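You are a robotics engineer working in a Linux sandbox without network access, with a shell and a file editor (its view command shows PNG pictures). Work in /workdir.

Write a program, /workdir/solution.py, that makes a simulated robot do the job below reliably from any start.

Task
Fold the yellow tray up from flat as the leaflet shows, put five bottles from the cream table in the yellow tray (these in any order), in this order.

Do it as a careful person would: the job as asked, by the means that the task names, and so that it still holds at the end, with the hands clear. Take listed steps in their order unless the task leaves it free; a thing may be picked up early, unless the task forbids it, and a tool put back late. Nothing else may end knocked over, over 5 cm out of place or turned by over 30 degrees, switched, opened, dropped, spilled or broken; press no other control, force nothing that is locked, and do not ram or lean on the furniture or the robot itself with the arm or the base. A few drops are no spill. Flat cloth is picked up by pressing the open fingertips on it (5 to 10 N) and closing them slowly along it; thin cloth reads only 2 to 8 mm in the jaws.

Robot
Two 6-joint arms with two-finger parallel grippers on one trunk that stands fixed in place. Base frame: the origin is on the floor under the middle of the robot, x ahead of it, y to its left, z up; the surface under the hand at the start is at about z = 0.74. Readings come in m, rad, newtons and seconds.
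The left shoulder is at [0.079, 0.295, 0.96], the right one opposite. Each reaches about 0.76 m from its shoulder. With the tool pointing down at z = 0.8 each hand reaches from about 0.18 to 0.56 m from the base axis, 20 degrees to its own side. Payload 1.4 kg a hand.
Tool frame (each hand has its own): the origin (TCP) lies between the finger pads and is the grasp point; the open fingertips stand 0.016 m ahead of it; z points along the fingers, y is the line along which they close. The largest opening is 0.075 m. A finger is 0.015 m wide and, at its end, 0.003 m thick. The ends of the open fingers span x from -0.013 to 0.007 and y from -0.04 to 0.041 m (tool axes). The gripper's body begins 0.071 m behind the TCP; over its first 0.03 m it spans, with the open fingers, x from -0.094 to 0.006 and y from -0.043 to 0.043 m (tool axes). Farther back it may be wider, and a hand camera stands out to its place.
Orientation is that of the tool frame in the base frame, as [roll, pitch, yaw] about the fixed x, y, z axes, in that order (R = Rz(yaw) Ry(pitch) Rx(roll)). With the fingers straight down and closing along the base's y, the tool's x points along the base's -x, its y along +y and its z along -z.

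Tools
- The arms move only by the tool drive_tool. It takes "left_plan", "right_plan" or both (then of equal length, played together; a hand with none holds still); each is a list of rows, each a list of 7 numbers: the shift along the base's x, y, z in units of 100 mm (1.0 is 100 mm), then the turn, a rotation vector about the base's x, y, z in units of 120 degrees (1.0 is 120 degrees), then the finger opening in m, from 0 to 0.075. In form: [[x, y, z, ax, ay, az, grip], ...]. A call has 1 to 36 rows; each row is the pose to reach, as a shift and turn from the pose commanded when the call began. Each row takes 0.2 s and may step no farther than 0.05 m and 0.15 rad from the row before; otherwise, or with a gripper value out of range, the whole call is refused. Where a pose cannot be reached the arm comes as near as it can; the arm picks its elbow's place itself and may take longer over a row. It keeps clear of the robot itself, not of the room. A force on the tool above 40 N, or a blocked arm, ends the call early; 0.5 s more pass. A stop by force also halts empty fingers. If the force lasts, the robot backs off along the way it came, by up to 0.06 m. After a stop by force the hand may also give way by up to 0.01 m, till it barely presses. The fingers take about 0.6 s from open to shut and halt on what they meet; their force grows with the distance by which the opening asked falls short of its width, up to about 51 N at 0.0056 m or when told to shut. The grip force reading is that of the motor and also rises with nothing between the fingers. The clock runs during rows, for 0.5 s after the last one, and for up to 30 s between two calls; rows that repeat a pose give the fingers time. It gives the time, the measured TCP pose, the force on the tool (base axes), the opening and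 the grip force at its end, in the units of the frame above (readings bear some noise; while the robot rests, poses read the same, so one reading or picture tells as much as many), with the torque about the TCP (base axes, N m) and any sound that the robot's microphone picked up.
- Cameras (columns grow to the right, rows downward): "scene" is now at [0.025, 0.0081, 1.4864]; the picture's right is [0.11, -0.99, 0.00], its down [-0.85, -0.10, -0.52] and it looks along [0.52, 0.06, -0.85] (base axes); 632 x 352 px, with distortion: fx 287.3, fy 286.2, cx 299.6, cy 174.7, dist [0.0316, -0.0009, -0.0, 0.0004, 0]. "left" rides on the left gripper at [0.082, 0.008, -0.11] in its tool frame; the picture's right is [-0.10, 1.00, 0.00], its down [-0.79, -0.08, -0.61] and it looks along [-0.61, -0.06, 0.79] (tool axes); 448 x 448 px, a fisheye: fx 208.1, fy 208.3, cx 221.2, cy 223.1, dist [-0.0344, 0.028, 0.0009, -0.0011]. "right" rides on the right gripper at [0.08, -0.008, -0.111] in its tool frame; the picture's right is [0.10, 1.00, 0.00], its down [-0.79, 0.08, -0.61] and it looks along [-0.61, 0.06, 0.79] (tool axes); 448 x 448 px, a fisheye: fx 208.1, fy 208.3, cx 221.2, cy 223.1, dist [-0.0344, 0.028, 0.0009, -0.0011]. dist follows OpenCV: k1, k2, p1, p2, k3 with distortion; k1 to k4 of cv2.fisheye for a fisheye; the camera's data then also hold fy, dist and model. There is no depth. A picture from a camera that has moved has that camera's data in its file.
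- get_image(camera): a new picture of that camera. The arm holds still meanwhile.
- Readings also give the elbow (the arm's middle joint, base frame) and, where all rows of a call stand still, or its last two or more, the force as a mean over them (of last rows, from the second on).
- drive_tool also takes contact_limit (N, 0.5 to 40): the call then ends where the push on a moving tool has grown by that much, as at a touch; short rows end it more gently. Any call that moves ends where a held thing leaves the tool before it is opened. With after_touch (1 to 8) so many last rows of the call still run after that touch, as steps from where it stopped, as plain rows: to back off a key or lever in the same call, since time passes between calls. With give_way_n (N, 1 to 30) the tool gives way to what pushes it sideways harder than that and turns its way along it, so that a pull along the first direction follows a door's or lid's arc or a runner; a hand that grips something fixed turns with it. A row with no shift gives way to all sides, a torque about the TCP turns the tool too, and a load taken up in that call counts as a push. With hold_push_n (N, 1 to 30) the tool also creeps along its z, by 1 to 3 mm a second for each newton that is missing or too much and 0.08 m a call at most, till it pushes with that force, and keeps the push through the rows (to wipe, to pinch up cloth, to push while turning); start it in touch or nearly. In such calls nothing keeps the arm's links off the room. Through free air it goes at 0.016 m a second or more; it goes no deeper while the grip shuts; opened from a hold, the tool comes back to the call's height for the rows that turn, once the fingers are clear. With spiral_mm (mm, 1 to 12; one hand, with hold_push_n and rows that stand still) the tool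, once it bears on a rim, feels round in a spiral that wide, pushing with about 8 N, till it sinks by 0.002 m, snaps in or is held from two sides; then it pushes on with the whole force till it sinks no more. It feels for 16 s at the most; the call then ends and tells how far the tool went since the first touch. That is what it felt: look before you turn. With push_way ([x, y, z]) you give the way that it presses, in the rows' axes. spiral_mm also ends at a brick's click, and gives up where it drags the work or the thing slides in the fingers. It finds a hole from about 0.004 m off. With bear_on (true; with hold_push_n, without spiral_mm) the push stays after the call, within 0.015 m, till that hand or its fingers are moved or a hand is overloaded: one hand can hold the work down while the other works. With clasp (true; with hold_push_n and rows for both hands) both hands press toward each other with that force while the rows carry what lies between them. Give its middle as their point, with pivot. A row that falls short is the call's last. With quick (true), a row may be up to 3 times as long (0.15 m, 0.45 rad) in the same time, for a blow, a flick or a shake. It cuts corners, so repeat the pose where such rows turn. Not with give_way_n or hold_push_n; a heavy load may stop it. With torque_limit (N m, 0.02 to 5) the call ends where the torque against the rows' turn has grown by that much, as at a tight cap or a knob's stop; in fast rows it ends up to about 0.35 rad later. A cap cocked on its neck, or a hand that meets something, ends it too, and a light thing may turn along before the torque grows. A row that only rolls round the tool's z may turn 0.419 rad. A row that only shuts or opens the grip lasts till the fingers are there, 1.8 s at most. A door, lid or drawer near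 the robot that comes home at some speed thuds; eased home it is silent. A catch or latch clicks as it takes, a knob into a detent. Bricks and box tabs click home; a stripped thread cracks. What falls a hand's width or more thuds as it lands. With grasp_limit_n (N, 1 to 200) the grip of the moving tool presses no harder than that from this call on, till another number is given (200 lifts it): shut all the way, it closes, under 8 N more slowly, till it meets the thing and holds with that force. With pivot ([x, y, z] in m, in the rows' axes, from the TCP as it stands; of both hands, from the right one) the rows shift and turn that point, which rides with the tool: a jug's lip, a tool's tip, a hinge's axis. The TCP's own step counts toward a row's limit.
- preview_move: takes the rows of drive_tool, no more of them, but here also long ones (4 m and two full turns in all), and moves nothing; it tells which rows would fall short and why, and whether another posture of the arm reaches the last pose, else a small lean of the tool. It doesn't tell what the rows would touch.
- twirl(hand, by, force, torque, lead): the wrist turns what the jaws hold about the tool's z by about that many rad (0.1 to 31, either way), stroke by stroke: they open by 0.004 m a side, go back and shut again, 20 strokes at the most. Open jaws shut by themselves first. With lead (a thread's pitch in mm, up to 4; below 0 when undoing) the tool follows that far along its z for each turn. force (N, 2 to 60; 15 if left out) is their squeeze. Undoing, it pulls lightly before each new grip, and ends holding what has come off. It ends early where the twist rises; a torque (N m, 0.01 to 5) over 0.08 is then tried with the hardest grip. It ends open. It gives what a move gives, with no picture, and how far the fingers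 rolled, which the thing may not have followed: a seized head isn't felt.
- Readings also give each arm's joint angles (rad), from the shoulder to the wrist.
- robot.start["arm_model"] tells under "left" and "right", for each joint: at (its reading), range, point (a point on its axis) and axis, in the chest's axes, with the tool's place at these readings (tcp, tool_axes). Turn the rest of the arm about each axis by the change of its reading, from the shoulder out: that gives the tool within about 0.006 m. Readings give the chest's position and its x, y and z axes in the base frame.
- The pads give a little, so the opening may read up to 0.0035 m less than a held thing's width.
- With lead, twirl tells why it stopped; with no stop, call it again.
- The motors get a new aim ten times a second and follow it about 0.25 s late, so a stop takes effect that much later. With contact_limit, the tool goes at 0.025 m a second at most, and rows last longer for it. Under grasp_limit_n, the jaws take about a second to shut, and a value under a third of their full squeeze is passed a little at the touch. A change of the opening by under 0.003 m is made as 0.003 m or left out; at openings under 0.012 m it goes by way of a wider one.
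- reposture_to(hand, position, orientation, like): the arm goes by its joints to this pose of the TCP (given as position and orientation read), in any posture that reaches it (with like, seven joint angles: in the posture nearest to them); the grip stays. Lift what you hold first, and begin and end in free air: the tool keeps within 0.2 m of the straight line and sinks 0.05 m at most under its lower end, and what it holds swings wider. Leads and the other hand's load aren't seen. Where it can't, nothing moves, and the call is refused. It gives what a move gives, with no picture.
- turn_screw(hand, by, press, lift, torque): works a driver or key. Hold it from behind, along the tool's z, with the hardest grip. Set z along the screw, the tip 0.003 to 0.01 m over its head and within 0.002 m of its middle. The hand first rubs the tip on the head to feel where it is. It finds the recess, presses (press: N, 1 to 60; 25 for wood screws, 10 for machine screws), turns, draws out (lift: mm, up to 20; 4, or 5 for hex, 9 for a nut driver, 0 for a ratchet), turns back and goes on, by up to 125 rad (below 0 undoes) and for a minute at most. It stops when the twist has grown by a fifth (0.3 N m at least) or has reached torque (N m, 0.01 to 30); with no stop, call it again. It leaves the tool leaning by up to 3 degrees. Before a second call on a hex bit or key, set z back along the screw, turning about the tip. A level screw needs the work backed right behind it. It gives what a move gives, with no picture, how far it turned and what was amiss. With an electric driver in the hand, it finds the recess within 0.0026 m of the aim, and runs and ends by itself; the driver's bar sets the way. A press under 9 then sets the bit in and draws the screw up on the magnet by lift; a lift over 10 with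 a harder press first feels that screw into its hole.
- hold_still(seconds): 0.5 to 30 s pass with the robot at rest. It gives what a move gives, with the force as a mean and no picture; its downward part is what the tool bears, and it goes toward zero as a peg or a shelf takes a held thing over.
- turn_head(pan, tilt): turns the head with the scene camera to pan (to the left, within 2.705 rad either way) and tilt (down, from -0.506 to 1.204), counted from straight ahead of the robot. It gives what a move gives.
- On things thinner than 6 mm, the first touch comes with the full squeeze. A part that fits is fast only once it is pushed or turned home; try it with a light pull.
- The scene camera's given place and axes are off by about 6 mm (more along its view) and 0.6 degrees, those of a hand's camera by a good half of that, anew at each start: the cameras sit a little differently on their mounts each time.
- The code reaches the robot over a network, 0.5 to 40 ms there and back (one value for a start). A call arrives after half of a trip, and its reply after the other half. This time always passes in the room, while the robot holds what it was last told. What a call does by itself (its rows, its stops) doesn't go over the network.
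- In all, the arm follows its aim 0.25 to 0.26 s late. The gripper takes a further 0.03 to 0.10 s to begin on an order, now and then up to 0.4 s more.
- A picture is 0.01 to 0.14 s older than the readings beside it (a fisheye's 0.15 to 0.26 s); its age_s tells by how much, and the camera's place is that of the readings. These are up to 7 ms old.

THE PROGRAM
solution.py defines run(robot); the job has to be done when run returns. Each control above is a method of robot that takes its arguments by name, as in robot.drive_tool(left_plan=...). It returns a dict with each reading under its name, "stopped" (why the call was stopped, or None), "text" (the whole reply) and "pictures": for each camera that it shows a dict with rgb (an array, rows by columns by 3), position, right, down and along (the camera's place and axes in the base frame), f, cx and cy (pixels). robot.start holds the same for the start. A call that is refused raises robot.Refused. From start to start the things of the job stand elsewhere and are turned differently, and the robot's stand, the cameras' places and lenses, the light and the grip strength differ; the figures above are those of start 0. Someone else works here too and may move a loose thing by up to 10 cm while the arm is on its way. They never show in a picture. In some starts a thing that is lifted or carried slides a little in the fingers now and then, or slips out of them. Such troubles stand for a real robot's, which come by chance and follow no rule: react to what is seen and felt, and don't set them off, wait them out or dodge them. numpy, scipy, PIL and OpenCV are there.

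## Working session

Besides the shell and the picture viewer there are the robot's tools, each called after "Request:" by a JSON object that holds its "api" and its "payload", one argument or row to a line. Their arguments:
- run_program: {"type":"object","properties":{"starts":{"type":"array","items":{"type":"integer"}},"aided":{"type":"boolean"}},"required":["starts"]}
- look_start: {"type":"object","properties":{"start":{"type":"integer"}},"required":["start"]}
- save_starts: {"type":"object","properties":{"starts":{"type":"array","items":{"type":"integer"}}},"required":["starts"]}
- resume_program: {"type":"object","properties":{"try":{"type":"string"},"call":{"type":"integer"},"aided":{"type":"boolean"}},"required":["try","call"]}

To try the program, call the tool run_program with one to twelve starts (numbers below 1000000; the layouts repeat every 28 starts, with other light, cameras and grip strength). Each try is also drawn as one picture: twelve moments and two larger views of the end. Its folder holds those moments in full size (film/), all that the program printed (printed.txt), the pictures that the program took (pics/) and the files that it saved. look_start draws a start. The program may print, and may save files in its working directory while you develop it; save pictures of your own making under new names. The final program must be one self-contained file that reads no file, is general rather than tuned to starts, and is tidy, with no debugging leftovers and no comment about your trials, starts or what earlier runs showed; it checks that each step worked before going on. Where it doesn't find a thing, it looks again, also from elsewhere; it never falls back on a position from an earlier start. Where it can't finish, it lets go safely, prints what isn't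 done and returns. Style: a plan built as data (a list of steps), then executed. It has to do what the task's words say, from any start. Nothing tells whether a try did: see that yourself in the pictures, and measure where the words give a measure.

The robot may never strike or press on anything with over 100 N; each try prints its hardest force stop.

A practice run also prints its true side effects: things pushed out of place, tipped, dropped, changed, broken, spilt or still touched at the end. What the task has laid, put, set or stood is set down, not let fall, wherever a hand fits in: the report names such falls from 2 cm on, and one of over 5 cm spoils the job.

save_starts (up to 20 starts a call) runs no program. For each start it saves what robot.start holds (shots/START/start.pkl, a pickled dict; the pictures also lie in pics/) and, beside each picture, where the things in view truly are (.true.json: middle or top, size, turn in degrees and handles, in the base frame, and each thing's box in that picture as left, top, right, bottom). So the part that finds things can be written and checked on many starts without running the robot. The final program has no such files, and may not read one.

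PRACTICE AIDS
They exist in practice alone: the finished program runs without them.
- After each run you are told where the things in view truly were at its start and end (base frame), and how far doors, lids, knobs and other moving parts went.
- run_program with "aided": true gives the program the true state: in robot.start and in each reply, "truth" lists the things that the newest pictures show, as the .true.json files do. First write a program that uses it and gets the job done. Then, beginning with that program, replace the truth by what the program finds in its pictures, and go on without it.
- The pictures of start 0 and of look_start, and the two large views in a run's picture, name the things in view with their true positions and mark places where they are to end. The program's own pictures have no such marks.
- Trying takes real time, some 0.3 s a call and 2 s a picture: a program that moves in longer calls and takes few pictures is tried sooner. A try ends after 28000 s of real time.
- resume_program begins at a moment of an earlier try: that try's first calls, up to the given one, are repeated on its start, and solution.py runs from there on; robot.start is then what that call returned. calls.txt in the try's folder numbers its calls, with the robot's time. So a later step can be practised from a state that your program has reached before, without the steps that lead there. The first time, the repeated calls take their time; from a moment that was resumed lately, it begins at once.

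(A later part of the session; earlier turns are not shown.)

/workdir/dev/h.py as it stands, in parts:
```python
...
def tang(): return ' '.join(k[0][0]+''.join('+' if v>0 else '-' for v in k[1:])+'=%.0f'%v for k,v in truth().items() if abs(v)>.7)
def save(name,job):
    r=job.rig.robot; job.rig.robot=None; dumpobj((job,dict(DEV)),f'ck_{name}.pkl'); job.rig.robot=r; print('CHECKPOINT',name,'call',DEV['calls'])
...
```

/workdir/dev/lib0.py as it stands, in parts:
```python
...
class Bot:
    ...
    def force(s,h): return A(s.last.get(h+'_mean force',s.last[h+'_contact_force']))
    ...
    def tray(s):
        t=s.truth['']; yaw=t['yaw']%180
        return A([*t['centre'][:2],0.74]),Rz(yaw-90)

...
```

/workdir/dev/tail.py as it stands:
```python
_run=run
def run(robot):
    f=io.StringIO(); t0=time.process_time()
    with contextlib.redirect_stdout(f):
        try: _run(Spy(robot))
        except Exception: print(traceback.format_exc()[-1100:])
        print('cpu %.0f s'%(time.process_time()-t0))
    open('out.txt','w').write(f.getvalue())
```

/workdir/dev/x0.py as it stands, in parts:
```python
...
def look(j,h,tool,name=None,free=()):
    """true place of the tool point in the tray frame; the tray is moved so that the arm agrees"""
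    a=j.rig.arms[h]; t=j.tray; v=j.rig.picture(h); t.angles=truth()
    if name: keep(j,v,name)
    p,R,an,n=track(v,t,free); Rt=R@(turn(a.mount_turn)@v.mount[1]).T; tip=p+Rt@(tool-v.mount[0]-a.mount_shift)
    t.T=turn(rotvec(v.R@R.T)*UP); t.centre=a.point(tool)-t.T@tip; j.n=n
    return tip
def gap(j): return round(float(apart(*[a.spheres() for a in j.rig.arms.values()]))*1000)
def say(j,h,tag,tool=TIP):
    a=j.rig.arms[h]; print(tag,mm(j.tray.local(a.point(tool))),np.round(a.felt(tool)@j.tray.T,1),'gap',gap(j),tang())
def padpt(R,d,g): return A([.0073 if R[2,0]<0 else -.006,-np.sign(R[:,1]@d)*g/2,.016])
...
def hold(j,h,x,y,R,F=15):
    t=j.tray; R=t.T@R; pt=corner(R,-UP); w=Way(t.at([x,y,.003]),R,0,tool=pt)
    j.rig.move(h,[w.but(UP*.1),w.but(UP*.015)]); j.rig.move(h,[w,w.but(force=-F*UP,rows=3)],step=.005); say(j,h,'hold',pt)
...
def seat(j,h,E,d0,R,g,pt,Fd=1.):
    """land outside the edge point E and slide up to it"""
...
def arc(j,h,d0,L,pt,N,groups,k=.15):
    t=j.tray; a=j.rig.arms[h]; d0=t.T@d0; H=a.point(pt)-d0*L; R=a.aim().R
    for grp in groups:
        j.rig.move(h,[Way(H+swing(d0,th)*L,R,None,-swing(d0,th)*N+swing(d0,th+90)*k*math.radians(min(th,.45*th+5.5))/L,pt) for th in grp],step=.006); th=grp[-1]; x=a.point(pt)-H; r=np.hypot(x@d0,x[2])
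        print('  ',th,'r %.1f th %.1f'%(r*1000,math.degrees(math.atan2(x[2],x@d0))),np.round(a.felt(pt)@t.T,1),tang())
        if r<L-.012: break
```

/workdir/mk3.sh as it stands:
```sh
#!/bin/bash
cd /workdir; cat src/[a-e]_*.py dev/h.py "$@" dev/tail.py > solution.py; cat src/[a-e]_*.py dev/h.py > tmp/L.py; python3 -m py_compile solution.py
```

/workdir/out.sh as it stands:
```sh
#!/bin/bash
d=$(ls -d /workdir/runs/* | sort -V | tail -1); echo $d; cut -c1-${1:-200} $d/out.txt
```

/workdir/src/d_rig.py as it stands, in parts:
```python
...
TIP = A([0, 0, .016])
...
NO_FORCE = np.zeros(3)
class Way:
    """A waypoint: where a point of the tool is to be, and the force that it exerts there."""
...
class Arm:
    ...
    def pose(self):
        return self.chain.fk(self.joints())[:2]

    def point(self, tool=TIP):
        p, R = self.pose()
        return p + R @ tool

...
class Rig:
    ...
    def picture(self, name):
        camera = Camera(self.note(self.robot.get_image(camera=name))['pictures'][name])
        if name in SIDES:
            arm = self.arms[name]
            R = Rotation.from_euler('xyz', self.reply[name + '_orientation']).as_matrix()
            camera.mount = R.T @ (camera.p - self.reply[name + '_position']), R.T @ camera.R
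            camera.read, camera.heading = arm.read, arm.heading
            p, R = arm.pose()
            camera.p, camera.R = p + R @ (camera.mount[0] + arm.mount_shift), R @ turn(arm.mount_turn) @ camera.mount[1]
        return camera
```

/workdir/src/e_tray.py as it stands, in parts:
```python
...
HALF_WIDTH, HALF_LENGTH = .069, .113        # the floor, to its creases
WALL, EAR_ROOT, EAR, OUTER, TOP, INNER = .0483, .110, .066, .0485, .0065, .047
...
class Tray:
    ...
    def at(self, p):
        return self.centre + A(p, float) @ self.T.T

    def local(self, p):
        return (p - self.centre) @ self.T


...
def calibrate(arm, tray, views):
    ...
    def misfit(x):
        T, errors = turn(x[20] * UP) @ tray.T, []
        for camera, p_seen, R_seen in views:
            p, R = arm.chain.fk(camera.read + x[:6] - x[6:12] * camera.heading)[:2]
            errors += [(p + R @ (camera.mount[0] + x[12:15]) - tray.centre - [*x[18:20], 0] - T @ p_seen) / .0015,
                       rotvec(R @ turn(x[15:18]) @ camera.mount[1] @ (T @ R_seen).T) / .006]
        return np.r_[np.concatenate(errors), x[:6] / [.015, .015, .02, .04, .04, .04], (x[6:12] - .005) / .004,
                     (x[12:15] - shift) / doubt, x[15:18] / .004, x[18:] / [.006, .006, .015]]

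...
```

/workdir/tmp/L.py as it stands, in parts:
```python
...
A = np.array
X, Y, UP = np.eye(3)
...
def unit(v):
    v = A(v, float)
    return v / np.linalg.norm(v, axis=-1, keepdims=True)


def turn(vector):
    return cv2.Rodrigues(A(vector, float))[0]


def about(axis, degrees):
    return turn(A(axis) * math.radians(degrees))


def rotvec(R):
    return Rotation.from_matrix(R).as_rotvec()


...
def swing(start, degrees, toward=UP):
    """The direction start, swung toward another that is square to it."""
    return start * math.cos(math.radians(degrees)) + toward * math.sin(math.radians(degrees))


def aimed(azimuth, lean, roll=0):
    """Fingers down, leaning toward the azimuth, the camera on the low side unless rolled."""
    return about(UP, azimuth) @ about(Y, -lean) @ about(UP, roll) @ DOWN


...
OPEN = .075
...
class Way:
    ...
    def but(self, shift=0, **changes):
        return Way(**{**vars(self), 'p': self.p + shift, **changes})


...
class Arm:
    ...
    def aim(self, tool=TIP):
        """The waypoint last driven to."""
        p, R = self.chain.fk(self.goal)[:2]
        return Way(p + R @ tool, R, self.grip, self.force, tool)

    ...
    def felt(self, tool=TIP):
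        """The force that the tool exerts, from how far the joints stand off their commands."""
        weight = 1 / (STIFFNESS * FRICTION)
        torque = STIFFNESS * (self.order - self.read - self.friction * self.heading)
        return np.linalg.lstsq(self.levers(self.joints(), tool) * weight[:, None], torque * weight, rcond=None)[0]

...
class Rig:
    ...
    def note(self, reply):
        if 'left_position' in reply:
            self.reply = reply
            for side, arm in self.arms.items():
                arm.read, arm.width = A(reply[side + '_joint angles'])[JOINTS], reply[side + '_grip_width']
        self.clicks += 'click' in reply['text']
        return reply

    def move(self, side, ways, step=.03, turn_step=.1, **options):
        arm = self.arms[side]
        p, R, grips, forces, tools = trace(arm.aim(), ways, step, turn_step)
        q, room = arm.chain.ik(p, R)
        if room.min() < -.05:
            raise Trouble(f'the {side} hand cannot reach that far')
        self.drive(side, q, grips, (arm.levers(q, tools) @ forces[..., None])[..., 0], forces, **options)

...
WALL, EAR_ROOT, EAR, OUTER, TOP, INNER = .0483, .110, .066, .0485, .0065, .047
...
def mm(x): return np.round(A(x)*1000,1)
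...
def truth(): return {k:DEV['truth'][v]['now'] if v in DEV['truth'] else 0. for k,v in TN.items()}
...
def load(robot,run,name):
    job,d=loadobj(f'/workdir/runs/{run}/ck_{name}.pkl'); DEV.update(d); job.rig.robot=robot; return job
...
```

```bash
cd /workdir && ./out.sh
```

```text
/workdir/runs/032_start19
172 169 132 127 178 126 left [ -3.   -0.6   4.6  34.9  12.  -43.5] [5.5 5.3 5.6 5.5 3.6 9.7] [ 5.5  3.3 -5.5] [-8.4  1.1  0. ]
168 175 125 123 182 120 right [17.3 -1.9  3.2 -1.6 47.1 58.9] [3.8 2.7 3.1 3.7 5.  6.8] [0.5 0.3 0.6] [-1.2  1.9  0. ]
CHECKPOINT cal call 29
hold [ -5.  -54.6  -0.5] [ -0.1  -1.3 -16.2] gap 351 
CHECKPOINT hold call 32
  land [-119.1   85.8    5.5] [0.2 0.4 3.1] 128 76
  land [-119.9   85.6    2.2] [-0.   0.1  1.1] 126 76
  land [-121.9   86.2    0. ] [-0.  -0.   0.3] 123 77
  push 1.5 [-116.    86.5   -0.1] [ 1.7  0.  -1. ]
  push 2.7 [-116.2   86.3   -0.4] [ 2.8 -0.1 -1.5]
CHECKPOINT seat call 43
   0 r 45.9 th 2.7 [ 4.2 -0.3 -5.7] 
   2 r 45.4 th 1.0 [ 3.8 -0.1 -1.6] w-=1
   4 r 46.5 th 1.9 [ 3.7 -0.   0.3] w-=2
   6 r 46.0 th 3.4 [ 3.5 -0.1  1.2] w-=3
   9 r 31.1 th 22.3 [ 1.5 -0.1 -0.1] w-=1
CHECKPOINT arc call 49
cpu 3 s
```

```bash
cd /workdir && cat > dev/x2.py <<'EOF'
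def run(robot):
    j=load(robot,'032_start19','seat'); t=j.tray; h='left'; a=j.rig.arms[h]
    R=a.aim().R; pt=padpt(R,t.T@X,OPEN)
    arc(j,h,-X,WALL,pt,5,[[0,7,14,21],[28,35],[42,49]]); look(j,h,pt,'l1')
EOF
./mk3.sh dev/x0.py dev/x2.py
```

```text
(no output)
```

Request:
{"api": "resume_program", "payload": {
  "try": "032_start19",
  "call": 43,
  "aided": true
}}

```text
start 19: the program ran to its end; ended at 60 s after 2 calls; force stops 0; side effects: stall tray is still touched; picture: runs/033_start19/film.png
truly, at the start (base frame, m): yellow tray middle [0.431, 0.049, 0.741], turned 98.0 degrees; bottle middle [0.46, 0.326, 0.778], turned -20.0 degrees; yellow tray inside top [0.427, 0.049, 0.743], turned 98.0 degrees; bottle middle [0.596, 0.3, 0.778], turned 58.0 degrees; bottle middle [0.374, -0.218, 0.778], turned 150.0 degrees; bottle middle [0.341, 0.332, 0.778], turned -94.0 degrees; bottle middle [0.428, -0.296, 0.778], turned -58.0 degrees; yellow tray left back ear middle [0.359, -0.103, 0.741], turned to 0.0 degrees (shut 90.0, open 0.0); yellow tray right back ear middle [0.321, 0.176, 0.741], turned to 0.0 degrees (shut 90.0, open 0.0); yellow tray right wall top middle [0.408, 0.212, 0.741], turned to 0.0 degrees (shut 90.0, open 0.0); yellow tray right inner wall middle [0.405, 0.239, 0.741], turned to 0.0 degrees (shut 90.0, open 0.0); yellow tray right outer wall middle [0.412, 0.185, 0.741], turned to 0.0 degrees (shut 90.0, open 0.0); yellow tray back wall middle [0.338, 0.036, 0.741], turned to 0.0 degrees (shut 90.0, open 0.0); yellow tray left outer wall middle [0.449, -0.087, 0.741], turned to 0.0 degrees (shut 90.0, open 0.0); yellow tray left wall top middle [0.453, -0.114, 0.741], turned to 0.0 degrees (shut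 90.0, open 0.0); yellow tray left inner wall middle [0.457, -0.141, 0.741], turned to 0.0 degrees (shut 90.0, open 0.0)
truly, at the end (base frame, m): yellow tray middle [0.431, 0.049, 0.741], turned 97.0 degrees; bottle middle [0.46, 0.326, 0.778], turned -20.0 degrees; yellow tray inside top [0.427, 0.048, 0.743], turned 97.0 degrees; bottle middle [0.596, 0.3, 0.778], turned 58.0 degrees; bottle middle [0.374, -0.218, 0.778], turned 150.0 degrees; bottle middle [0.341, 0.332, 0.778], turned -94.0 degrees; bottle middle [0.428, -0.296, 0.778], turned -58.0 degrees; yellow tray left outer wall middle [0.449, -0.087, 0.741], turned to 0.0 degrees (shut 90.0, open 0.0); yellow tray right back ear middle [0.322, 0.176, 0.742], turned to 0.0 degrees (shut 90.0, open 0.0); yellow tray back wall middle [0.339, 0.037, 0.742], turned to 1.2 degrees (shut 90.0, open 0.0); yellow tray right outer wall middle [0.414, 0.185, 0.742], turned to 0.0 degrees (shut 90.0, open 0.0); yellow tray left wall top middle [0.453, -0.114, 0.742], turned to -0.0 degrees (shut 90.0, open 0.0); yellow tray front wall middle [0.524, 0.061, 0.742], turned to 0.1 degrees (shut 90.0, open 0.0); yellow tray right wall top middle [0.41, 0.212, 0.742], turned to -0.0 degrees (shut 90.0, open 0.0); yellow tray left front ear middle [0.54, -0.078, 0.742], turned to 0.0 degrees (shut 90.0, open 0.0); yellow tray left back ear middle [0.358, -0.102, 0.742], turned to 0.0 degrees (shut 90.0, open 0.0)
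truly, parts that move: yellow tray left back ear turns from 90 (shut) to 0 (open) degrees: 0 at the start, 0 to 0 on the way, 0 at the end; yellow tray right back ear turns from 90 (shut) to 0 (open) degrees: 0 at the start, 0 to 0 on the way, 0 at the end; yellow tray right wall top turns from 90 (shut) to 0 (open) degrees: 0 at the start, 0 to 0 on the way, -0 at the end; yellow tray right inner wall turns from 90 (shut) to 0 (open) degrees: 0 at the start, 0 to 0 on the way, 0 at the end; yellow tray right outer wall turns from 90 (shut) to 0 (open) degrees: 0 at the start, 0 to 0 on the way, 0 at the end; yellow tray back wall turns from 90 (shut) to 0 (open) degrees: 0 at the start, 0 to 1.2 on the way, 1.2 at the end; yellow tray left outer wall turns from 90 (shut) to 0 (open) degrees: 0 at the start, 0 to 0 on the way, 0 at the end; yellow tray left wall top turns from 90 (shut) to 0 (open) degrees: 0 at the start, 0 to 0 on the way, -0 at the end
```

```bash
cd /workdir && ./out.sh
```

```text
/workdir/runs/033_start19
   21 r 30.2 th 50.1 [ 2.  -0.5 -3.6] w-=1
cpu 0 s
```

```bash
cd /workdir && tail -28 runs/024_start19/out.txt | cut -c1-190; cat runs/025_start19/out.txt | cut -c1-170 | head -50
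```

```text
170 l tip=[-93.2  67.3  11.5] goal=[-92.  66.  12.] F=[ 0.1 -0.5 -0.9] Fr=[-3.  3.  1.] w=0.0 rbe=167
  back after 10 l tip=[-93.4 145.   35.4] goal=[-92. 144.  38.] F=[0.  0.6 1.7] Fr=[ 2. -2.  1.] w=0.0 rbe=101
CHECKPOINT ear4 call 94
 l tip=[-95.6 113.2  33.8] goal=[-94. 110.  36.] F=[-0.7  0.1  3.6] Fr=[-3. -0.  2.] w=60.0 rbe=101
 l tip=[-95.3 110.9  33.7] goal=[-94. 110.  36.] F=[-0.7  0.7  4.3] Fr=[-0.  1.  2.] w=2.0 rbe=90
CHECKPOINT pinch call 97
5 l tip=[-93.4 110.8  35. ] goal=[-91. 110.  39.] F=[-0.1  0.4  2.9] Fr=[-5.  2. -1.] w=2.0 bw=5 rbe=90
       [-0.05 -0.79 -0.35  0.04  0.04 -0.04] [-0.01, -0.21, 0.01]
10 l tip=[-90.5 111.4  36.7] goal=[-88. 110.  40.] F=[-0.1  0.3  3.7] Fr=[-6.  2. -1.] w=2.0 bw=10 rbe=90
       [-0.23 -0.54 -0.72  0.07 -0.02 -0.04] [0.0, -0.28, 0.16]
15 l tip=[-87.7 111.7  38.4] goal=[-84. 110.  42.] F=[0.3 0.1 2.8] Fr=[-5.  2. -1.] w=2.0 bw=15 rbe=91
       [-0.4  -0.64 -0.47 -0.01 -0.07 -0.06] [0.03, -0.39, 0.01]
20 l tip=[-85.3 112.4  39.7] goal=[-81. 110.  43.] F=[ 0.7 -0.   2.8] Fr=[-6.  2. -0.] w=2.0 bw=20 rbe=91
       [-0.27 -0.51 -0.73 -0.02 -0.03 -0.02] [0.06, -0.37, 0.0]
25 l tip=[-83.2 112.8  40.4] goal=[-77. 110.  44.] F=[ 1.1 -0.1  2.5] Fr=[-6.  1. -1.] w=2.0 bw=26 rbe=91
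       [-0.3  -0.69 -0.71 -0.07 -0.01  0.01] [0.02, -0.3, 0.05]
30 l tip=[-80.3 113.6  40.8] goal=[-73. 110.  44.] F=[ 1.5 -0.3  3.5] Fr=[-7.  2. -0.] w=2.0 bw=30 rbe=91
       [-0.37 -0.51 -1.16 -0.05 -0.07  0.  ] [0.05, -0.33, 0.0]
35 l tip=[-77.8 113.1  41.6] goal=[-69. 110.  45.] F=[ 2.2 -0.4  3.6] Fr=[-6.  2. -0.] w=2.0 bw=36 rbe=91
       [-0.72 -0.53 -1.1  -0.1  -0.09  0.01] [0.01, -0.33, -0.02]
40 l tip=[-74.1 113.5  42.3] goal=[-66. 110.  44.] F=[ 2.6 -0.5  3.6] Fr=[-7.  2. -1.] w=2.0 bw=41 rbe=91
       [-0.57 -0.2  -1.49 -0.08 -0.09  0.02] [0.02, -0.27, -0.1]
45 l tip=[-70.2 114.3  42.2] goal=[-62. 110.  44.] F=[ 2.3 -0.8  2.3] Fr=[-3. -1. -2.] w=2.0 bw=46 rbe=91
       [-0.33 -0.6  -1.09 -0.15 -0.07  0.09] [0.05, -0.12, -0.03]
50 l tip=[-67.9 114.1  41.9] goal=[-58. 110.  43.] F=[ 3.1 -0.9  2.3] Fr=[-10.   3.   0.] w=2.0 bw=51 rbe=92
       [-0.58 -0.84 -1.   -0.22 -0.08  0.12] [0.01, -0.22, -0.07]
CHECKPOINT w60 call 108
 l tip=[-61.5 111.5  42.4] goal=[-58. 110.  43.] F=[ 0.4 -0.4 -0.5] Fr=[-2. -0.  0.] w=30.0 bw=21 rbe=92
 r tip=[ -6.3 -61.7   1.9] goal=[ -0. -60.   3.] F=[ -0.1  -0.5 -16. ] Fr=[ 1. -1. 21.] w=0.0  | [0.431, 0.049, 0.741] 98.0 t0
CHECKPOINT hold call 31
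   landed 2 1.7 3.9 [-0.8 -1.5  3.6]
push l tip=[109.   70.    1.2] goal=[117.  70.   4.] F=[-2.   0.3  0.9] Fr=[ 3. -0. -0.] w=0.0 
front wall 0:(39,-2.5)-0 8:(31,-1.6)0 16:(22,-0.3)0 24:(16,5.7)0 32:(18,11.8)0 40:(12,16.5)0
after l tip=[126.3  70.9  61.4] goal=[127.  70.  64.] F=[-0.3  0.2  1.4] Fr=[-10.   4.   0.] w=0.0 
   landed 2 -0.8 3.7 [-0.8  0.9  0.8]
push l tip=[-117.5   73.1    0.8] goal=[-117.   70.    1.] F=[ 2.4 -0.4 -0.1] Fr=[-4. -1.  1.] w=75.0 bw=1
back wall 0:(49,-0.0)1 8:(38,9.7)1 16:(31,15.7)1 24:(30,20.6)1 32:(29,25.9)1 40:(25,31.3)1
after l tip=[-126.8   70.3   62.1] goal=[-127.   70.   61.] F=[ 0.  -0.2 -1. ] Fr=[ 4. -1.  0.] w=74.8 bw=1
   landed 2 -0.0 3.5 [-0.5 -0.3  1.5]
push l tip=[ -3.5 205.1   1.3] goal=[ -0. 215.   1.] F=[ 0.5 -0.2  0.2] Fr=[ 1.  1. -2.] w=74.8 bw=1
right outer wall 0:(92,1.6)0 8:(91,12.6)0 16:(89,26.6)0 24:(84,40.0)0 32:(77,51.7)0 40:(69,62.8)0
after l tip=[ -1.  223.2  60.9] goal=[ -0. 225.  61.] F=[ 0.1  0.3 -0.3] Fr=[ 3. -0.  1.] w=74.8 bw=1
```

```bash
cd /workdir && cat > dev/x2.py <<'EOF'
def run(robot):
    j=load(robot,'032_start19','seat'); t=j.tray; h='left'; a=j.rig.arms[h]
    R=a.aim().R; pt=padpt(R,t.T@X,OPEN); w=a.aim(pt); d=t.T@X
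    def rep(tag):
        tip=look(j,h,pt); th=truth()['wall',-1]; print(tag,mm(tip),'wall %.1f'%th,'rel %.1f'%((tip[2]-.0483*math.sin(math.radians(th)))*1000),np.round(a.felt(pt)@t.T,1)); return tip
    for N in (6,):
        for z in np.arange(0,.02,.0012):
            j.rig.move(h,[w.but(UP*z,force=d*N,rows=2)]); tip=rep('z %.1f'%(z*1000))
            if tip[0]>-.112: break
            if tip[2]>.001: j.rig.note(robot.hold_still(seconds=3)); rep('   wait')
EOF
./mk3.sh dev/x0.py dev/x2.py
```

```text
(no output)
```

Request:
{"api": "resume_program", "payload": {
  "try": "032_start19",
  "call": 43,
  "aided": true
}}

```text
start 19: the program ran to its end; ended at 62 s after 6 calls; force stops 0; side effects: stall tray is still touched; picture: runs/034_start19/film.png
truly, at the start (base frame, m): yellow tray middle [0.431, 0.049, 0.741], turned 98.0 degrees; bottle middle [0.46, 0.326, 0.778], turned -20.0 degrees; yellow tray inside top [0.427, 0.049, 0.743], turned 98.0 degrees; bottle middle [0.596, 0.3, 0.778], turned 58.0 degrees; bottle middle [0.374, -0.218, 0.778], turned 150.0 degrees; bottle middle [0.341, 0.332, 0.778], turned -94.0 degrees; bottle middle [0.428, -0.296, 0.778], turned -58.0 degrees; yellow tray left back ear middle [0.359, -0.103, 0.741], turned to 0.0 degrees (shut 90.0, open 0.0); yellow tray right back ear middle [0.321, 0.176, 0.741], turned to 0.0 degrees (shut 90.0, open 0.0); yellow tray right wall top middle [0.408, 0.212, 0.741], turned to 0.0 degrees (shut 90.0, open 0.0); yellow tray right inner wall middle [0.405, 0.239, 0.741], turned to 0.0 degrees (shut 90.0, open 0.0); yellow tray right outer wall middle [0.412, 0.185, 0.741], turned to 0.0 degrees (shut 90.0, open 0.0); yellow tray back wall middle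 [0.338, 0.036, 0.741], turned to 0.0 degrees (shut 90.0, open 0.0); yellow tray left outer wall middle [0.449, -0.087, 0.741], turned to 0.0 degrees (shut 90.0, open 0.0); yellow tray left wall top middle [0.453, -0.114, 0.741], turned to 0.0 degrees (shut 90.0, open 0.0); yellow tray left inner wall middle [0.457, -0.141, 0.741], turned to 0.0 degrees (shut 90.0, open 0.0)
truly, at the end (base frame, m): yellow tray middle [0.434, 0.049, 0.741], turned 96.0 degrees; bottle middle [0.46, 0.326, 0.778], turned -20.0 degrees; yellow tray inside top [0.43, 0.048, 0.743], turned 96.0 degrees; bottle middle [0.596, 0.3, 0.778], turned 58.0 degrees; bottle middle [0.374, -0.218, 0.778], turned 150.0 degrees; bottle middle [0.341, 0.332, 0.778], turned -94.0 degrees; bottle middle [0.428, -0.296, 0.778], turned -58.0 degrees; yellow tray left outer wall middle [0.449, -0.088, 0.742], turned to 0.4 degrees (shut 90.0, open 0.0); yellow tray back wall middle [0.341, 0.038, 0.742], turned to 0.2 degrees (shut 90.0, open 0.0); yellow tray right back ear middle [0.327, 0.178, 0.742], turned to 0.0 degrees (shut 90.0, open 0.0); yellow tray right outer wall middle [0.419, 0.185, 0.742], turned to 0.2 degrees (shut 90.0, open 0.0); yellow tray left wall top middle [0.452, -0.115, 0.742], turned to -0.0 degrees (shut 90.0, open 0.0); yellow tray front wall middle [0.526, 0.059, 0.742], turned to 0.3 degrees (shut 90.0, open 0.0); yellow tray right wall top middle [0.416, 0.213, 0.742], turned to -0.0 degrees (shut 90.0, open 0.0); yellow tray left front ear middle [0.54, -0.081, 0.742], turned to 0.0 degrees (shut 90.0, open 0.0); yellow tray left back ear middle [0.358, -0.101, 0.742], turned to 0.0 degrees (shut 90.0, open 0.0)
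truly, parts that move: yellow tray left back ear turns from 90 (shut) to 0 (open) degrees: 0 at the start, 0 to 0 on the way, 0 at the end; yellow tray right back ear turns from 90 (shut) to 0 (open) degrees: 0 at the start, 0 to 0 on the way, 0 at the end; yellow tray right wall top turns from 90 (shut) to 0 (open) degrees: 0 at the start, 0 to 0 on the way, -0 at the end; yellow tray right inner wall turns from 90 (shut) to 0 (open) degrees: 0 at the start, 0 to 0 on the way, 0 at the end; yellow tray right outer wall turns from 90 (shut) to 0 (open) degrees: 0 at the start, 0 to 0.2 on the way, 0.2 at the end; yellow tray back wall turns from 90 (shut) to 0 (open) degrees: 0 at the start, 0 to 0.2 on the way, 0.2 at the end; yellow tray left outer wall turns from 90 (shut) to 0 (open) degrees: 0 at the start, 0 to 0.4 on the way, 0.4 at the end; yellow tray left wall top turns from 90 (shut) to 0 (open) degrees: 0 at the start, 0 to 0 on the way, -0 at the end
```

```bash
cd /workdir && ./out.sh
```

```text
/workdir/runs/034_start19
z 0.0 [-115.9   86.4    0.1] wall -0.0 rel 0.1 [ 5.7 -0.4 -1.1]
z 1.2 [-115.9   85.6    1. ] wall 0.1 rel 0.9 [ 5.4 -0.5 -0.8]
z 2.4 [-85.4  71.8  15.4] wall 0.2 rel 15.2 [ 1.6 -0.2 -3.4]
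cpu 0 s
```

```bash
cd /workdir
python3 - <<'EOF'
import re
p='/workdir/src/d_rig.py'; s=open(p).read()
s=s.replace("""    def point(self, tool=TIP):""","""    def mounted(self, camera, shift=None, twist=None):
        \"\"\"The hand camera's true place and axes in the tool frame.\"\"\"
        shift, twist = (self.mount_shift, self.mount_turn) if shift is None else (shift, twist)
        return TIP + turn(twist) @ (camera.mount[0] + shift - TIP), turn(twist) @ camera.mount[1]

    def point(self, tool=TIP):""")
s=s.replace("""            p, R = arm.pose()
            camera.p, camera.R = p + R @ (camera.mount[0] + arm.mount_shift), R @ turn(arm.mount_turn) @ camera.mount[1]""","""            (p, R), (place, axes) = arm.pose(), arm.mounted(camera)
            camera.p, camera.R = p + R @ place, R @ axes""")
open(p,'w').write(s)
p='/workdir/src/e_tray.py'; s=open(p).read()
s=s.replace("""            errors += [(p + R @ (camera.mount[0] + x[12:15]) - tray.centre - [*x[18:20], 0] - T @ p_seen) / .0015,
                       rotvec(R @ turn(x[15:18]) @ camera.mount[1] @ (T @ R_seen).T) / .006]""","""            place, axes = arm.mounted(camera, x[12:15], x[15:18])
            errors += [(p + R @ place - tray.centre - [*x[18:20], 0] - T @ p_seen) / .0015,
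                       rotvec(R @ axes @ (T @ R_seen).T) / .006]""")
open(p,'w').write(s)
p='/workdir/dev/x0.py'; s=open(p).read()
s=s.replace("Rt=R@(turn(a.mount_turn)@v.mount[1]).T; tip=p+Rt@(tool-v.mount[0]-a.mount_shift)","pl,ax=a.mounted(v); tip=p+R@ax.T@(tool-pl)")
open(p,'w').write(s)
EOF
cat >> dev/x0.py <<'EOF'
def bend(th): return math.radians(min(th,.45*th+5.5))
def flick(j,h,E,d0,L,R,N=2.5,top=45,k=.07):
    t=j.tray; a=j.rig.arms[h]; pt=padpt(R,-t.T@d0,OPEN)
    seat(j,h,E,d0,R,OPEN,pt); d=t.T@d0; H=a.point(pt)-d*L
    ws=[Way(H+swing(d,th)*L,R,None,-swing(d,th)*N+swing(d,th+90)*k*bend(th)/L,pt) for th in np.arange(0,top+1,top/6)]
    j.rig.move(h,ws,step=.02); say(j,h,'flick',pt); w=ws[-1].but(force=NO_FORCE)
    j.rig.move(h,[w.but(UP*.005+d*.005,rows=2),w.but(UP*.01+d*.035)]); say(j,h,'  after',pt)
def sweep(j,h,groups,tag='',step=.006):
    a=j.rig.arms[h]; t=j.tray
    for name,ws in groups:
        j.rig.move(h,ws,step=step); w=ws[-1]; print(' ',tag,name,'lag',mm((a.point(w.tool)-w.p)@t.T),np.round(a.felt(w.tool)@t.T,1),np.round(w.force@t.T,1),gap(j),tang())
def align(a,b):
    c=np.cross(a,b); return turn(unit(c+1e-12)*math.atan2(np.linalg.norm(c),a@b))
def wall_by_ear(j,h,s,e,tout,lean=22,top=80,k=.4):
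    t=j.tray; a=j.rig.arms[h]; d=e*Y
    R=t.T@about(X,-e*8)@aimed(0,tout)
    j.rig.move(h,[Way(t.at([s*.088,e*.17,.1]),R,OPEN)])
    flick(j,h,A([s*.088,e*.176,0]),d,EAR,R)
    R=t.T@about(X,-e*lean)@aimed(0,tout); g=.05; pt=padpt(R,-t.T@d,g); th0=truth()['ear',s,e]; H=A([s*.092,e*EAR_ROOT,.0015]); psi=90-lean
    m0=min(.012,EAR*math.sin(math.radians(th0))-.001)
    def wp(th): return Way(t.at(H+swing(d,th)*EAR-swing(d,psi)*np.interp(th,[th0,psi],[m0,.022])+swing(d,psi-90)*.0015),R,g,tool=pt)
    w=wp(th0); j.rig.move(h,[w.but(t.T@d*.012+UP*.015)]); print('  tip',mm(look(j,h,pt,f'scoop{s}')),j.n); w=wp(th0)
    sweep(j,h,[('pre',[w.but(t.T@d*.008)]),('up',[wp(th) for th in np.linspace(th0,psi,6)])])
    w=wp(psi); tool=pt*[1,0,1]; w=Way(w.p-t.T@swing(d,psi-90)*.0015,R,.0005,tool=tool,rows=5); j.rig.move(h,[w,w.but(rows=3)]); say(j,h,'pinch',tool); print('   w',a.width,j.rig.reply[h+'_gripper_force'])
    p0=t.local(a.point(tool)); HW=A([s*HALF_WIDTH,p0[1],.0015]); n0=swing(d,psi+90)
    def sp(th):
        Q=about(-s*Y,th); r=Q@(p0-HW); M=k*bend(th)+.05
        return Way(t.at(HW+r),t.T@align(n0,Q@n0)@t.T.T@R,None,t.T@np.cross(-s*Y,r)*M/(r@r),tool)
    sweep(j,h,[(th,[sp(th-10),sp(th)]) for th in range(20,top+1,20)],'swing'); look(j,h,tool,f'swing{s}')
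    back=[sp(th).but(force=sp(th).force*f) for th,f in((top-15,.7),(top-30,.35),(top-42,0))]
    sweep(j,h,[('back',back)]); w=back[-1].but(grip=.04,rows=3); j.rig.move(h,[w,w.but(-w.R[:,2]*.06)]); say(j,h,'released'); look(j,h,tool,f'rel{s}')
def overfold(j,h,s,y,tout,top=160,k=.4,m=.010):
    t=j.tray; a=j.rig.arms[h]; R=t.T@aimed(0,tout); d=s*X; H=A([s*HALF_WIDTH,y,.0015]); th0=truth()['wall',s]
    pt=A([.0073 if s>0 else -.006,0,.016]); psi=90+tout if s>0 else 133-tout
    def wp(th,load=1):
        p=H+swing(d,th)*WALL-m*swing(d,max(psi,th))-swing(d,th+90)*.0015; r=WALL-m*(th>psi)
        M=k*min(math.radians(th-th0),bend(th))*load
        return Way(t.at(p),R,0,t.T@swing(d,th+90)*M/r,pt)
    w=wp(th0); j.rig.move(h,[a.aim().but(UP*.02,grip=0),w.but(t.T@d*.015+UP*.06),w.but(t.T@d*.015+UP*.01)]); print('  tip',mm(look(j,h,pt,f'over{s}')),j.n); w=wp(th0)
    sweep(j,h,[('pre',[w.but(t.T@d*.006),w])]+[(th,[wp(th-10),wp(th)]) for th in range(60,top+1,20)],'over'); look(j,h,pt,f'flat{s}')
    sweep(j,h,[('back',[wp(top-x,max(0,1-x/75)) for x in range(15,91,15)]+[wp(top-90,0).but(t.T@d*.01+UP*.04)])]); look(j,h,pt,f'up{s}')
EOF
cat > dev/x1.py <<'EOF'
def run(robot):
    j=load(robot,'032_start19','cal'); t=j.tray
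    hold(j,'right',0,-.045,aimed(80,38,-80),20); j.rig.picture('scene'); save('hold',j)
    wall_by_ear(j,'left',1,1,20); save('ear1',j)
    overfold(j,'left',1,.045,20); save('wall1',j)
EOF
./mk3.sh dev/x0.py dev/x1.py
```

```text
(no output)
```

Request:
{"api": "resume_program", "payload": {
  "try": "032_start19",
  "call": 29,
  "aided": true
}}

```text
start 19: the program ran to its end; ended at 100 s after 47 calls; force stops 0; side effects: stall tray is still touched; picture: runs/035_start19/film.png
truly, at the start (base frame, m): yellow tray middle [0.431, 0.049, 0.741], turned 98.0 degrees; bottle middle [0.46, 0.326, 0.778], turned -20.0 degrees; yellow tray inside top [0.427, 0.049, 0.743], turned 98.0 degrees; bottle middle [0.596, 0.3, 0.778], turned 58.0 degrees; bottle middle [0.374, -0.218, 0.778], turned 150.0 degrees; bottle middle [0.341, 0.332, 0.778], turned -94.0 degrees; bottle middle [0.428, -0.296, 0.778], turned -58.0 degrees; yellow tray left back ear middle [0.359, -0.103, 0.741], turned to 0.0 degrees (shut 90.0, open 0.0); yellow tray right back ear middle [0.321, 0.176, 0.741], turned to 0.0 degrees (shut 90.0, open 0.0); yellow tray right wall top middle [0.408, 0.212, 0.741], turned to 0.0 degrees (shut 90.0, open 0.0); yellow tray right inner wall middle [0.405, 0.239, 0.741], turned to 0.0 degrees (shut 90.0, open 0.0); yellow tray right outer wall middle [0.412, 0.185, 0.741], turned to 0.0 degrees (shut 90.0, open 0.0); yellow tray back wall middle [0.338, 0.036, 0.741], turned to 0.0 degrees (shut 90.0, open 0.0); yellow tray left outer wall middle [0.449, -0.087, 0.741], turned to 0.0 degrees (shut 90.0, open 0.0); yellow tray left wall top middle [0.453, -0.114, 0.741], turned to 0.0 degrees (shut 90.0, open 0.0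); yellow tray left inner wall middle [0.457, -0.141, 0.741], turned to 0.0 degrees (shut 90.0, open 0.0)
truly, at the end (base frame, m): yellow tray middle [0.416, 0.051, 0.741], turned 104.0 degrees; bottle middle [0.46, 0.326, 0.778], turned -20.0 degrees; yellow tray inside top [0.412, 0.05, 0.743], turned 104.0 degrees; bottle middle [0.596, 0.3, 0.778], turned 58.0 degrees; bottle middle [0.374, -0.218, 0.778], turned 150.0 degrees; bottle middle [0.341, 0.332, 0.778], turned -94.0 degrees; bottle middle [0.428, -0.296, 0.778], turned -58.0 degrees; yellow tray left outer wall middle [0.448, -0.083, 0.742], turned to 0.9 degrees (shut 90.0, open 0.0); yellow tray front wall middle [0.507, 0.072, 0.742], turned to 0.8 degrees (shut 90.0, open 0.0); yellow tray back wall middle [0.326, 0.029, 0.742], turned to 0.1 degrees (shut 90.0, open 0.0); yellow tray left wall top middle [0.455, -0.11, 0.742], turned to -0.0 degrees (shut 90.0, open 0.0); yellow tray right front ear middle [0.474, 0.202, 0.761], turned to 39.0 degrees (shut 90.0, open 0.0); yellow tray left front ear middle [0.538, -0.064, 0.742], turned to 0.0 degrees (shut 90.0, open 0.0); yellow tray left back ear middle [0.36, -0.107, 0.742], turned to 0.1 degrees (shut 90.0, open 0.0); yellow tray left inner wall middle [0.461, -0.136, 0.743], turned to -0.0 degrees (shut 90.0, open 0.0); yellow tray right outer wall middle [0.384, 0.184, 0.742], turned to 0.0 degrees (shut 90.0, open 0.0)
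truly, parts that move: yellow tray left back ear turns from 90 (shut) to 0 (open) degrees: 0 at the start, 0 to 0.1 on the way, 0.1 at the end; yellow tray right back ear turns from 90 (shut) to 0 (open) degrees: 0 at the start, 0 to 0 on the way, 0 at the end; yellow tray right wall top turns from 90 (shut) to 0 (open) degrees: 0 at the start, 0 to 0 on the way, 0 at the end; yellow tray right inner wall turns from 90 (shut) to 0 (open) degrees: 0 at the start, 0 to 0 on the way, -0 at the end; yellow tray right outer wall turns from 90 (shut) to 0 (open) degrees: 0 at the start, 0 to 0 on the way, 0 at the end; yellow tray back wall turns from 90 (shut) to 0 (open) degrees: 0 at the start, 0 to 0.1 on the way, 0.1 at the end; yellow tray left outer wall turns from 90 (shut) to 0 (open) degrees: 0 at the start, 0 to 0.9 on the way, 0.9 at the end; yellow tray left wall top turns from 90 (shut) to 0 (open) degrees: 0 at the start, 0 to 0 on the way, -0 at the end
```

```bash
cd /workdir && ./out.sh
```

```text
/workdir/runs/035_start19
hold [ -4.5 -47.6  -1.4] [ -0.1  -0.6 -18.5] gap 344 
CHECKPOINT hold call 32
  land [ 93.2 178.6   5.6] [-0.3  0.2  1. ] 87 150
  land [ 94.3 181.7  -1.2] [ 0.4  0.3 -0.7] 87 151
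  push 1.5 [ 95.2 177.1   0.4] [ 0.1 -1.4 -0.4]
  push 2.7 [ 95.6 176.8  -0.5] [ 0.1 -2.5 -0.7]
  push 3.9000000000000004 [ 95.4 177.   -0.6] [ 0.4 -3.6 -1.4]
  push 5.1000000000000005 [ 95.6 177.   -0.7] [ 0.5 -4.8 -1.6]
  push 6.300000000000001 [ 95.6 176.8  -0.3] [ 0.6 -6.  -2.2]
  push 7.500000000000001 [ 95.8 176.9  -0.6] [ 0.6 -7.  -2.3]
flick [ 95.  159.2  42.8] [-0.9 -2.2  1.1] gap 127 e++=47
  after [ 94.7 194.2  55.4] [-0.  -0.2  0.4] gap 164 e++=19
  tip [ 89.7 179.3  27.6] 96
   pre lag [-2.2  2.  -1.6] [ 0.3 -0.4 -0.5] [0. 0. 0.] 193 e++=19
   up lag [-2.5  2.8 -1.3] [-0.2 -0.2  1.4] [0. 0. 0.] 146 e++=68
pinch [ 94.1 127.2  45.3] [ 0.2 -0.6 -1.4] gap 185 e++=68 o-=1
   w 0.002 58.1
  swing 20 lag [ 8.6  4.  -6.3] [-5.7  1.6  3.4] [-3.   0.   0.5] 186 w+=3 e++=68 o-=1
  swing 40 lag [11.2  8.  -5.5] [-7.1  0.9  2.7] [-4.2 -0.  -0.7] 183 w+=6 e++=70 o-=1
  swing 60 lag [19.7  7.   2.2] [-8.1  0.6 -0.4] [-4.7 -0.  -2.8] 176 w+=10 e++=72 o-=1
  swing 80 lag [29.3  3.3 14.3] [-6.5 -0.1 -6.7] [-4.3 -0.  -5.2] 164 w+=14 e++=76 o-=1
   back lag [17.5  7.9 -0.5] [-2.7 -0.3  1.1] [0. 0. 0.] 189 w+=8 e++=68 o-=1
released [ 49.7 149.3 105.3] [-0.2  0.   0.3] gap 193 w+=1 e++=39 o-=1
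CHECKPOINT ear1 call 64
  tip [134.3  44.9   0.8] 91
  over pre lag [10.5 -0.9  6. ] [-1.3 -0.2 -0.2] [0. 0. 0.] 76 w+=1 e++=39 o-=1
  over 60 lag [-25.    4.9  -2.3] [-0.3 -0.6 -0.4] [-4.1  0.   2.3] 76 w+=1 e++=39 o-=1
  over 80 lag [-38.4   9.   -9.6] [-0.8 -0.4  0.3] [-5.9  0.   1. ] 76 w+=1 e++=39 o-=1
  over 100 lag [-54.2  15.2 -16.6] [-0.7 -0.2  0.7] [-7.2  0.  -1.3] 75 w+=1 e++=39 o-=1
  over 120 lag [-78.1  27.9 -24.6] [-0.9 -0.2  1.5] [-9.4 -0.  -5.4] 80 w+=1 e++=39 o-=1
  over 140 lag [-80.4  35.5 -26.7] [-0.4 -0.4 -2.1] [-8.  -0.  -9.6] 84 w+=1 e++=39 o-=1
  over 160 lag [-71.6  34.  -14.8] [  1.   -0.2 -14.4] [ -4.8  -0.  -13.3] 83 w+=1 e++=39 o-=1
   back lag [-4.  -0.3 -3.6] [0.2 0.4 1.5] [0. 0. 0.] 91 w+=1 e++=39 o-=1
CHECKPOINT wall1 call 76
cpu 2 s
```

```bash
cd /workdir; ls; wc -l src/*.py dev/*.py; cat mk3.sh out.sh
```

```text
__pycache__
dev
mk.sh
mk2.sh
mk3.sh
out.sh
pics
runs
shots
solution.py
src
start0
tmp
   64 src/a_math.py
   89 src/b_kin.py
   68 src/c_cam.py
  141 src/d_rig.py
  188 src/e_tray.py
   27 dev/cam0.py
   16 dev/e1.py
   27 dev/e10.py
   13 dev/e11.py
   24 dev/e12.py
   10 dev/e13.py
   16 dev/e14.py
   17 dev/e15.py
   15 dev/e16.py
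   11 dev/e17.py
   11 dev/e18.py
   27 dev/e19.py
   27 dev/e2.py
   17 dev/e20.py
    7 dev/e21.py
   11 dev/e22.py
   27 dev/e3.py
   24 dev/e4.py
   27 dev/e5.py
   24 dev/e6.py
   26 dev/e7.py
   18 dev/e8.py
   18 dev/e9.py
   37 dev/fit0.py
   51 dev/h.py
  121 dev/lib0.py
  128 dev/lib1.py
   87 dev/lib2.py
   19 dev/mont.py
    8 dev/quiet.py
    8 dev/tail.py
   10 dev/tips.py
   67 dev/tray0.py
   94 dev/x0.py
    5 dev/x1.py
   10 dev/x2.py
 1635 total
#!/bin/bash
cd /workdir; cat src/[a-e]_*.py dev/h.py "$@" dev/tail.py > solution.py; cat src/[a-e]_*.py dev/h.py > tmp/L.py; python3 -m py_compile solution.py
#!/bin/bash
d=$(ls -d /workdir/runs/* | sort -V | tail -1); echo $d; cut -c1-${1:-200} $d/out.txt
```

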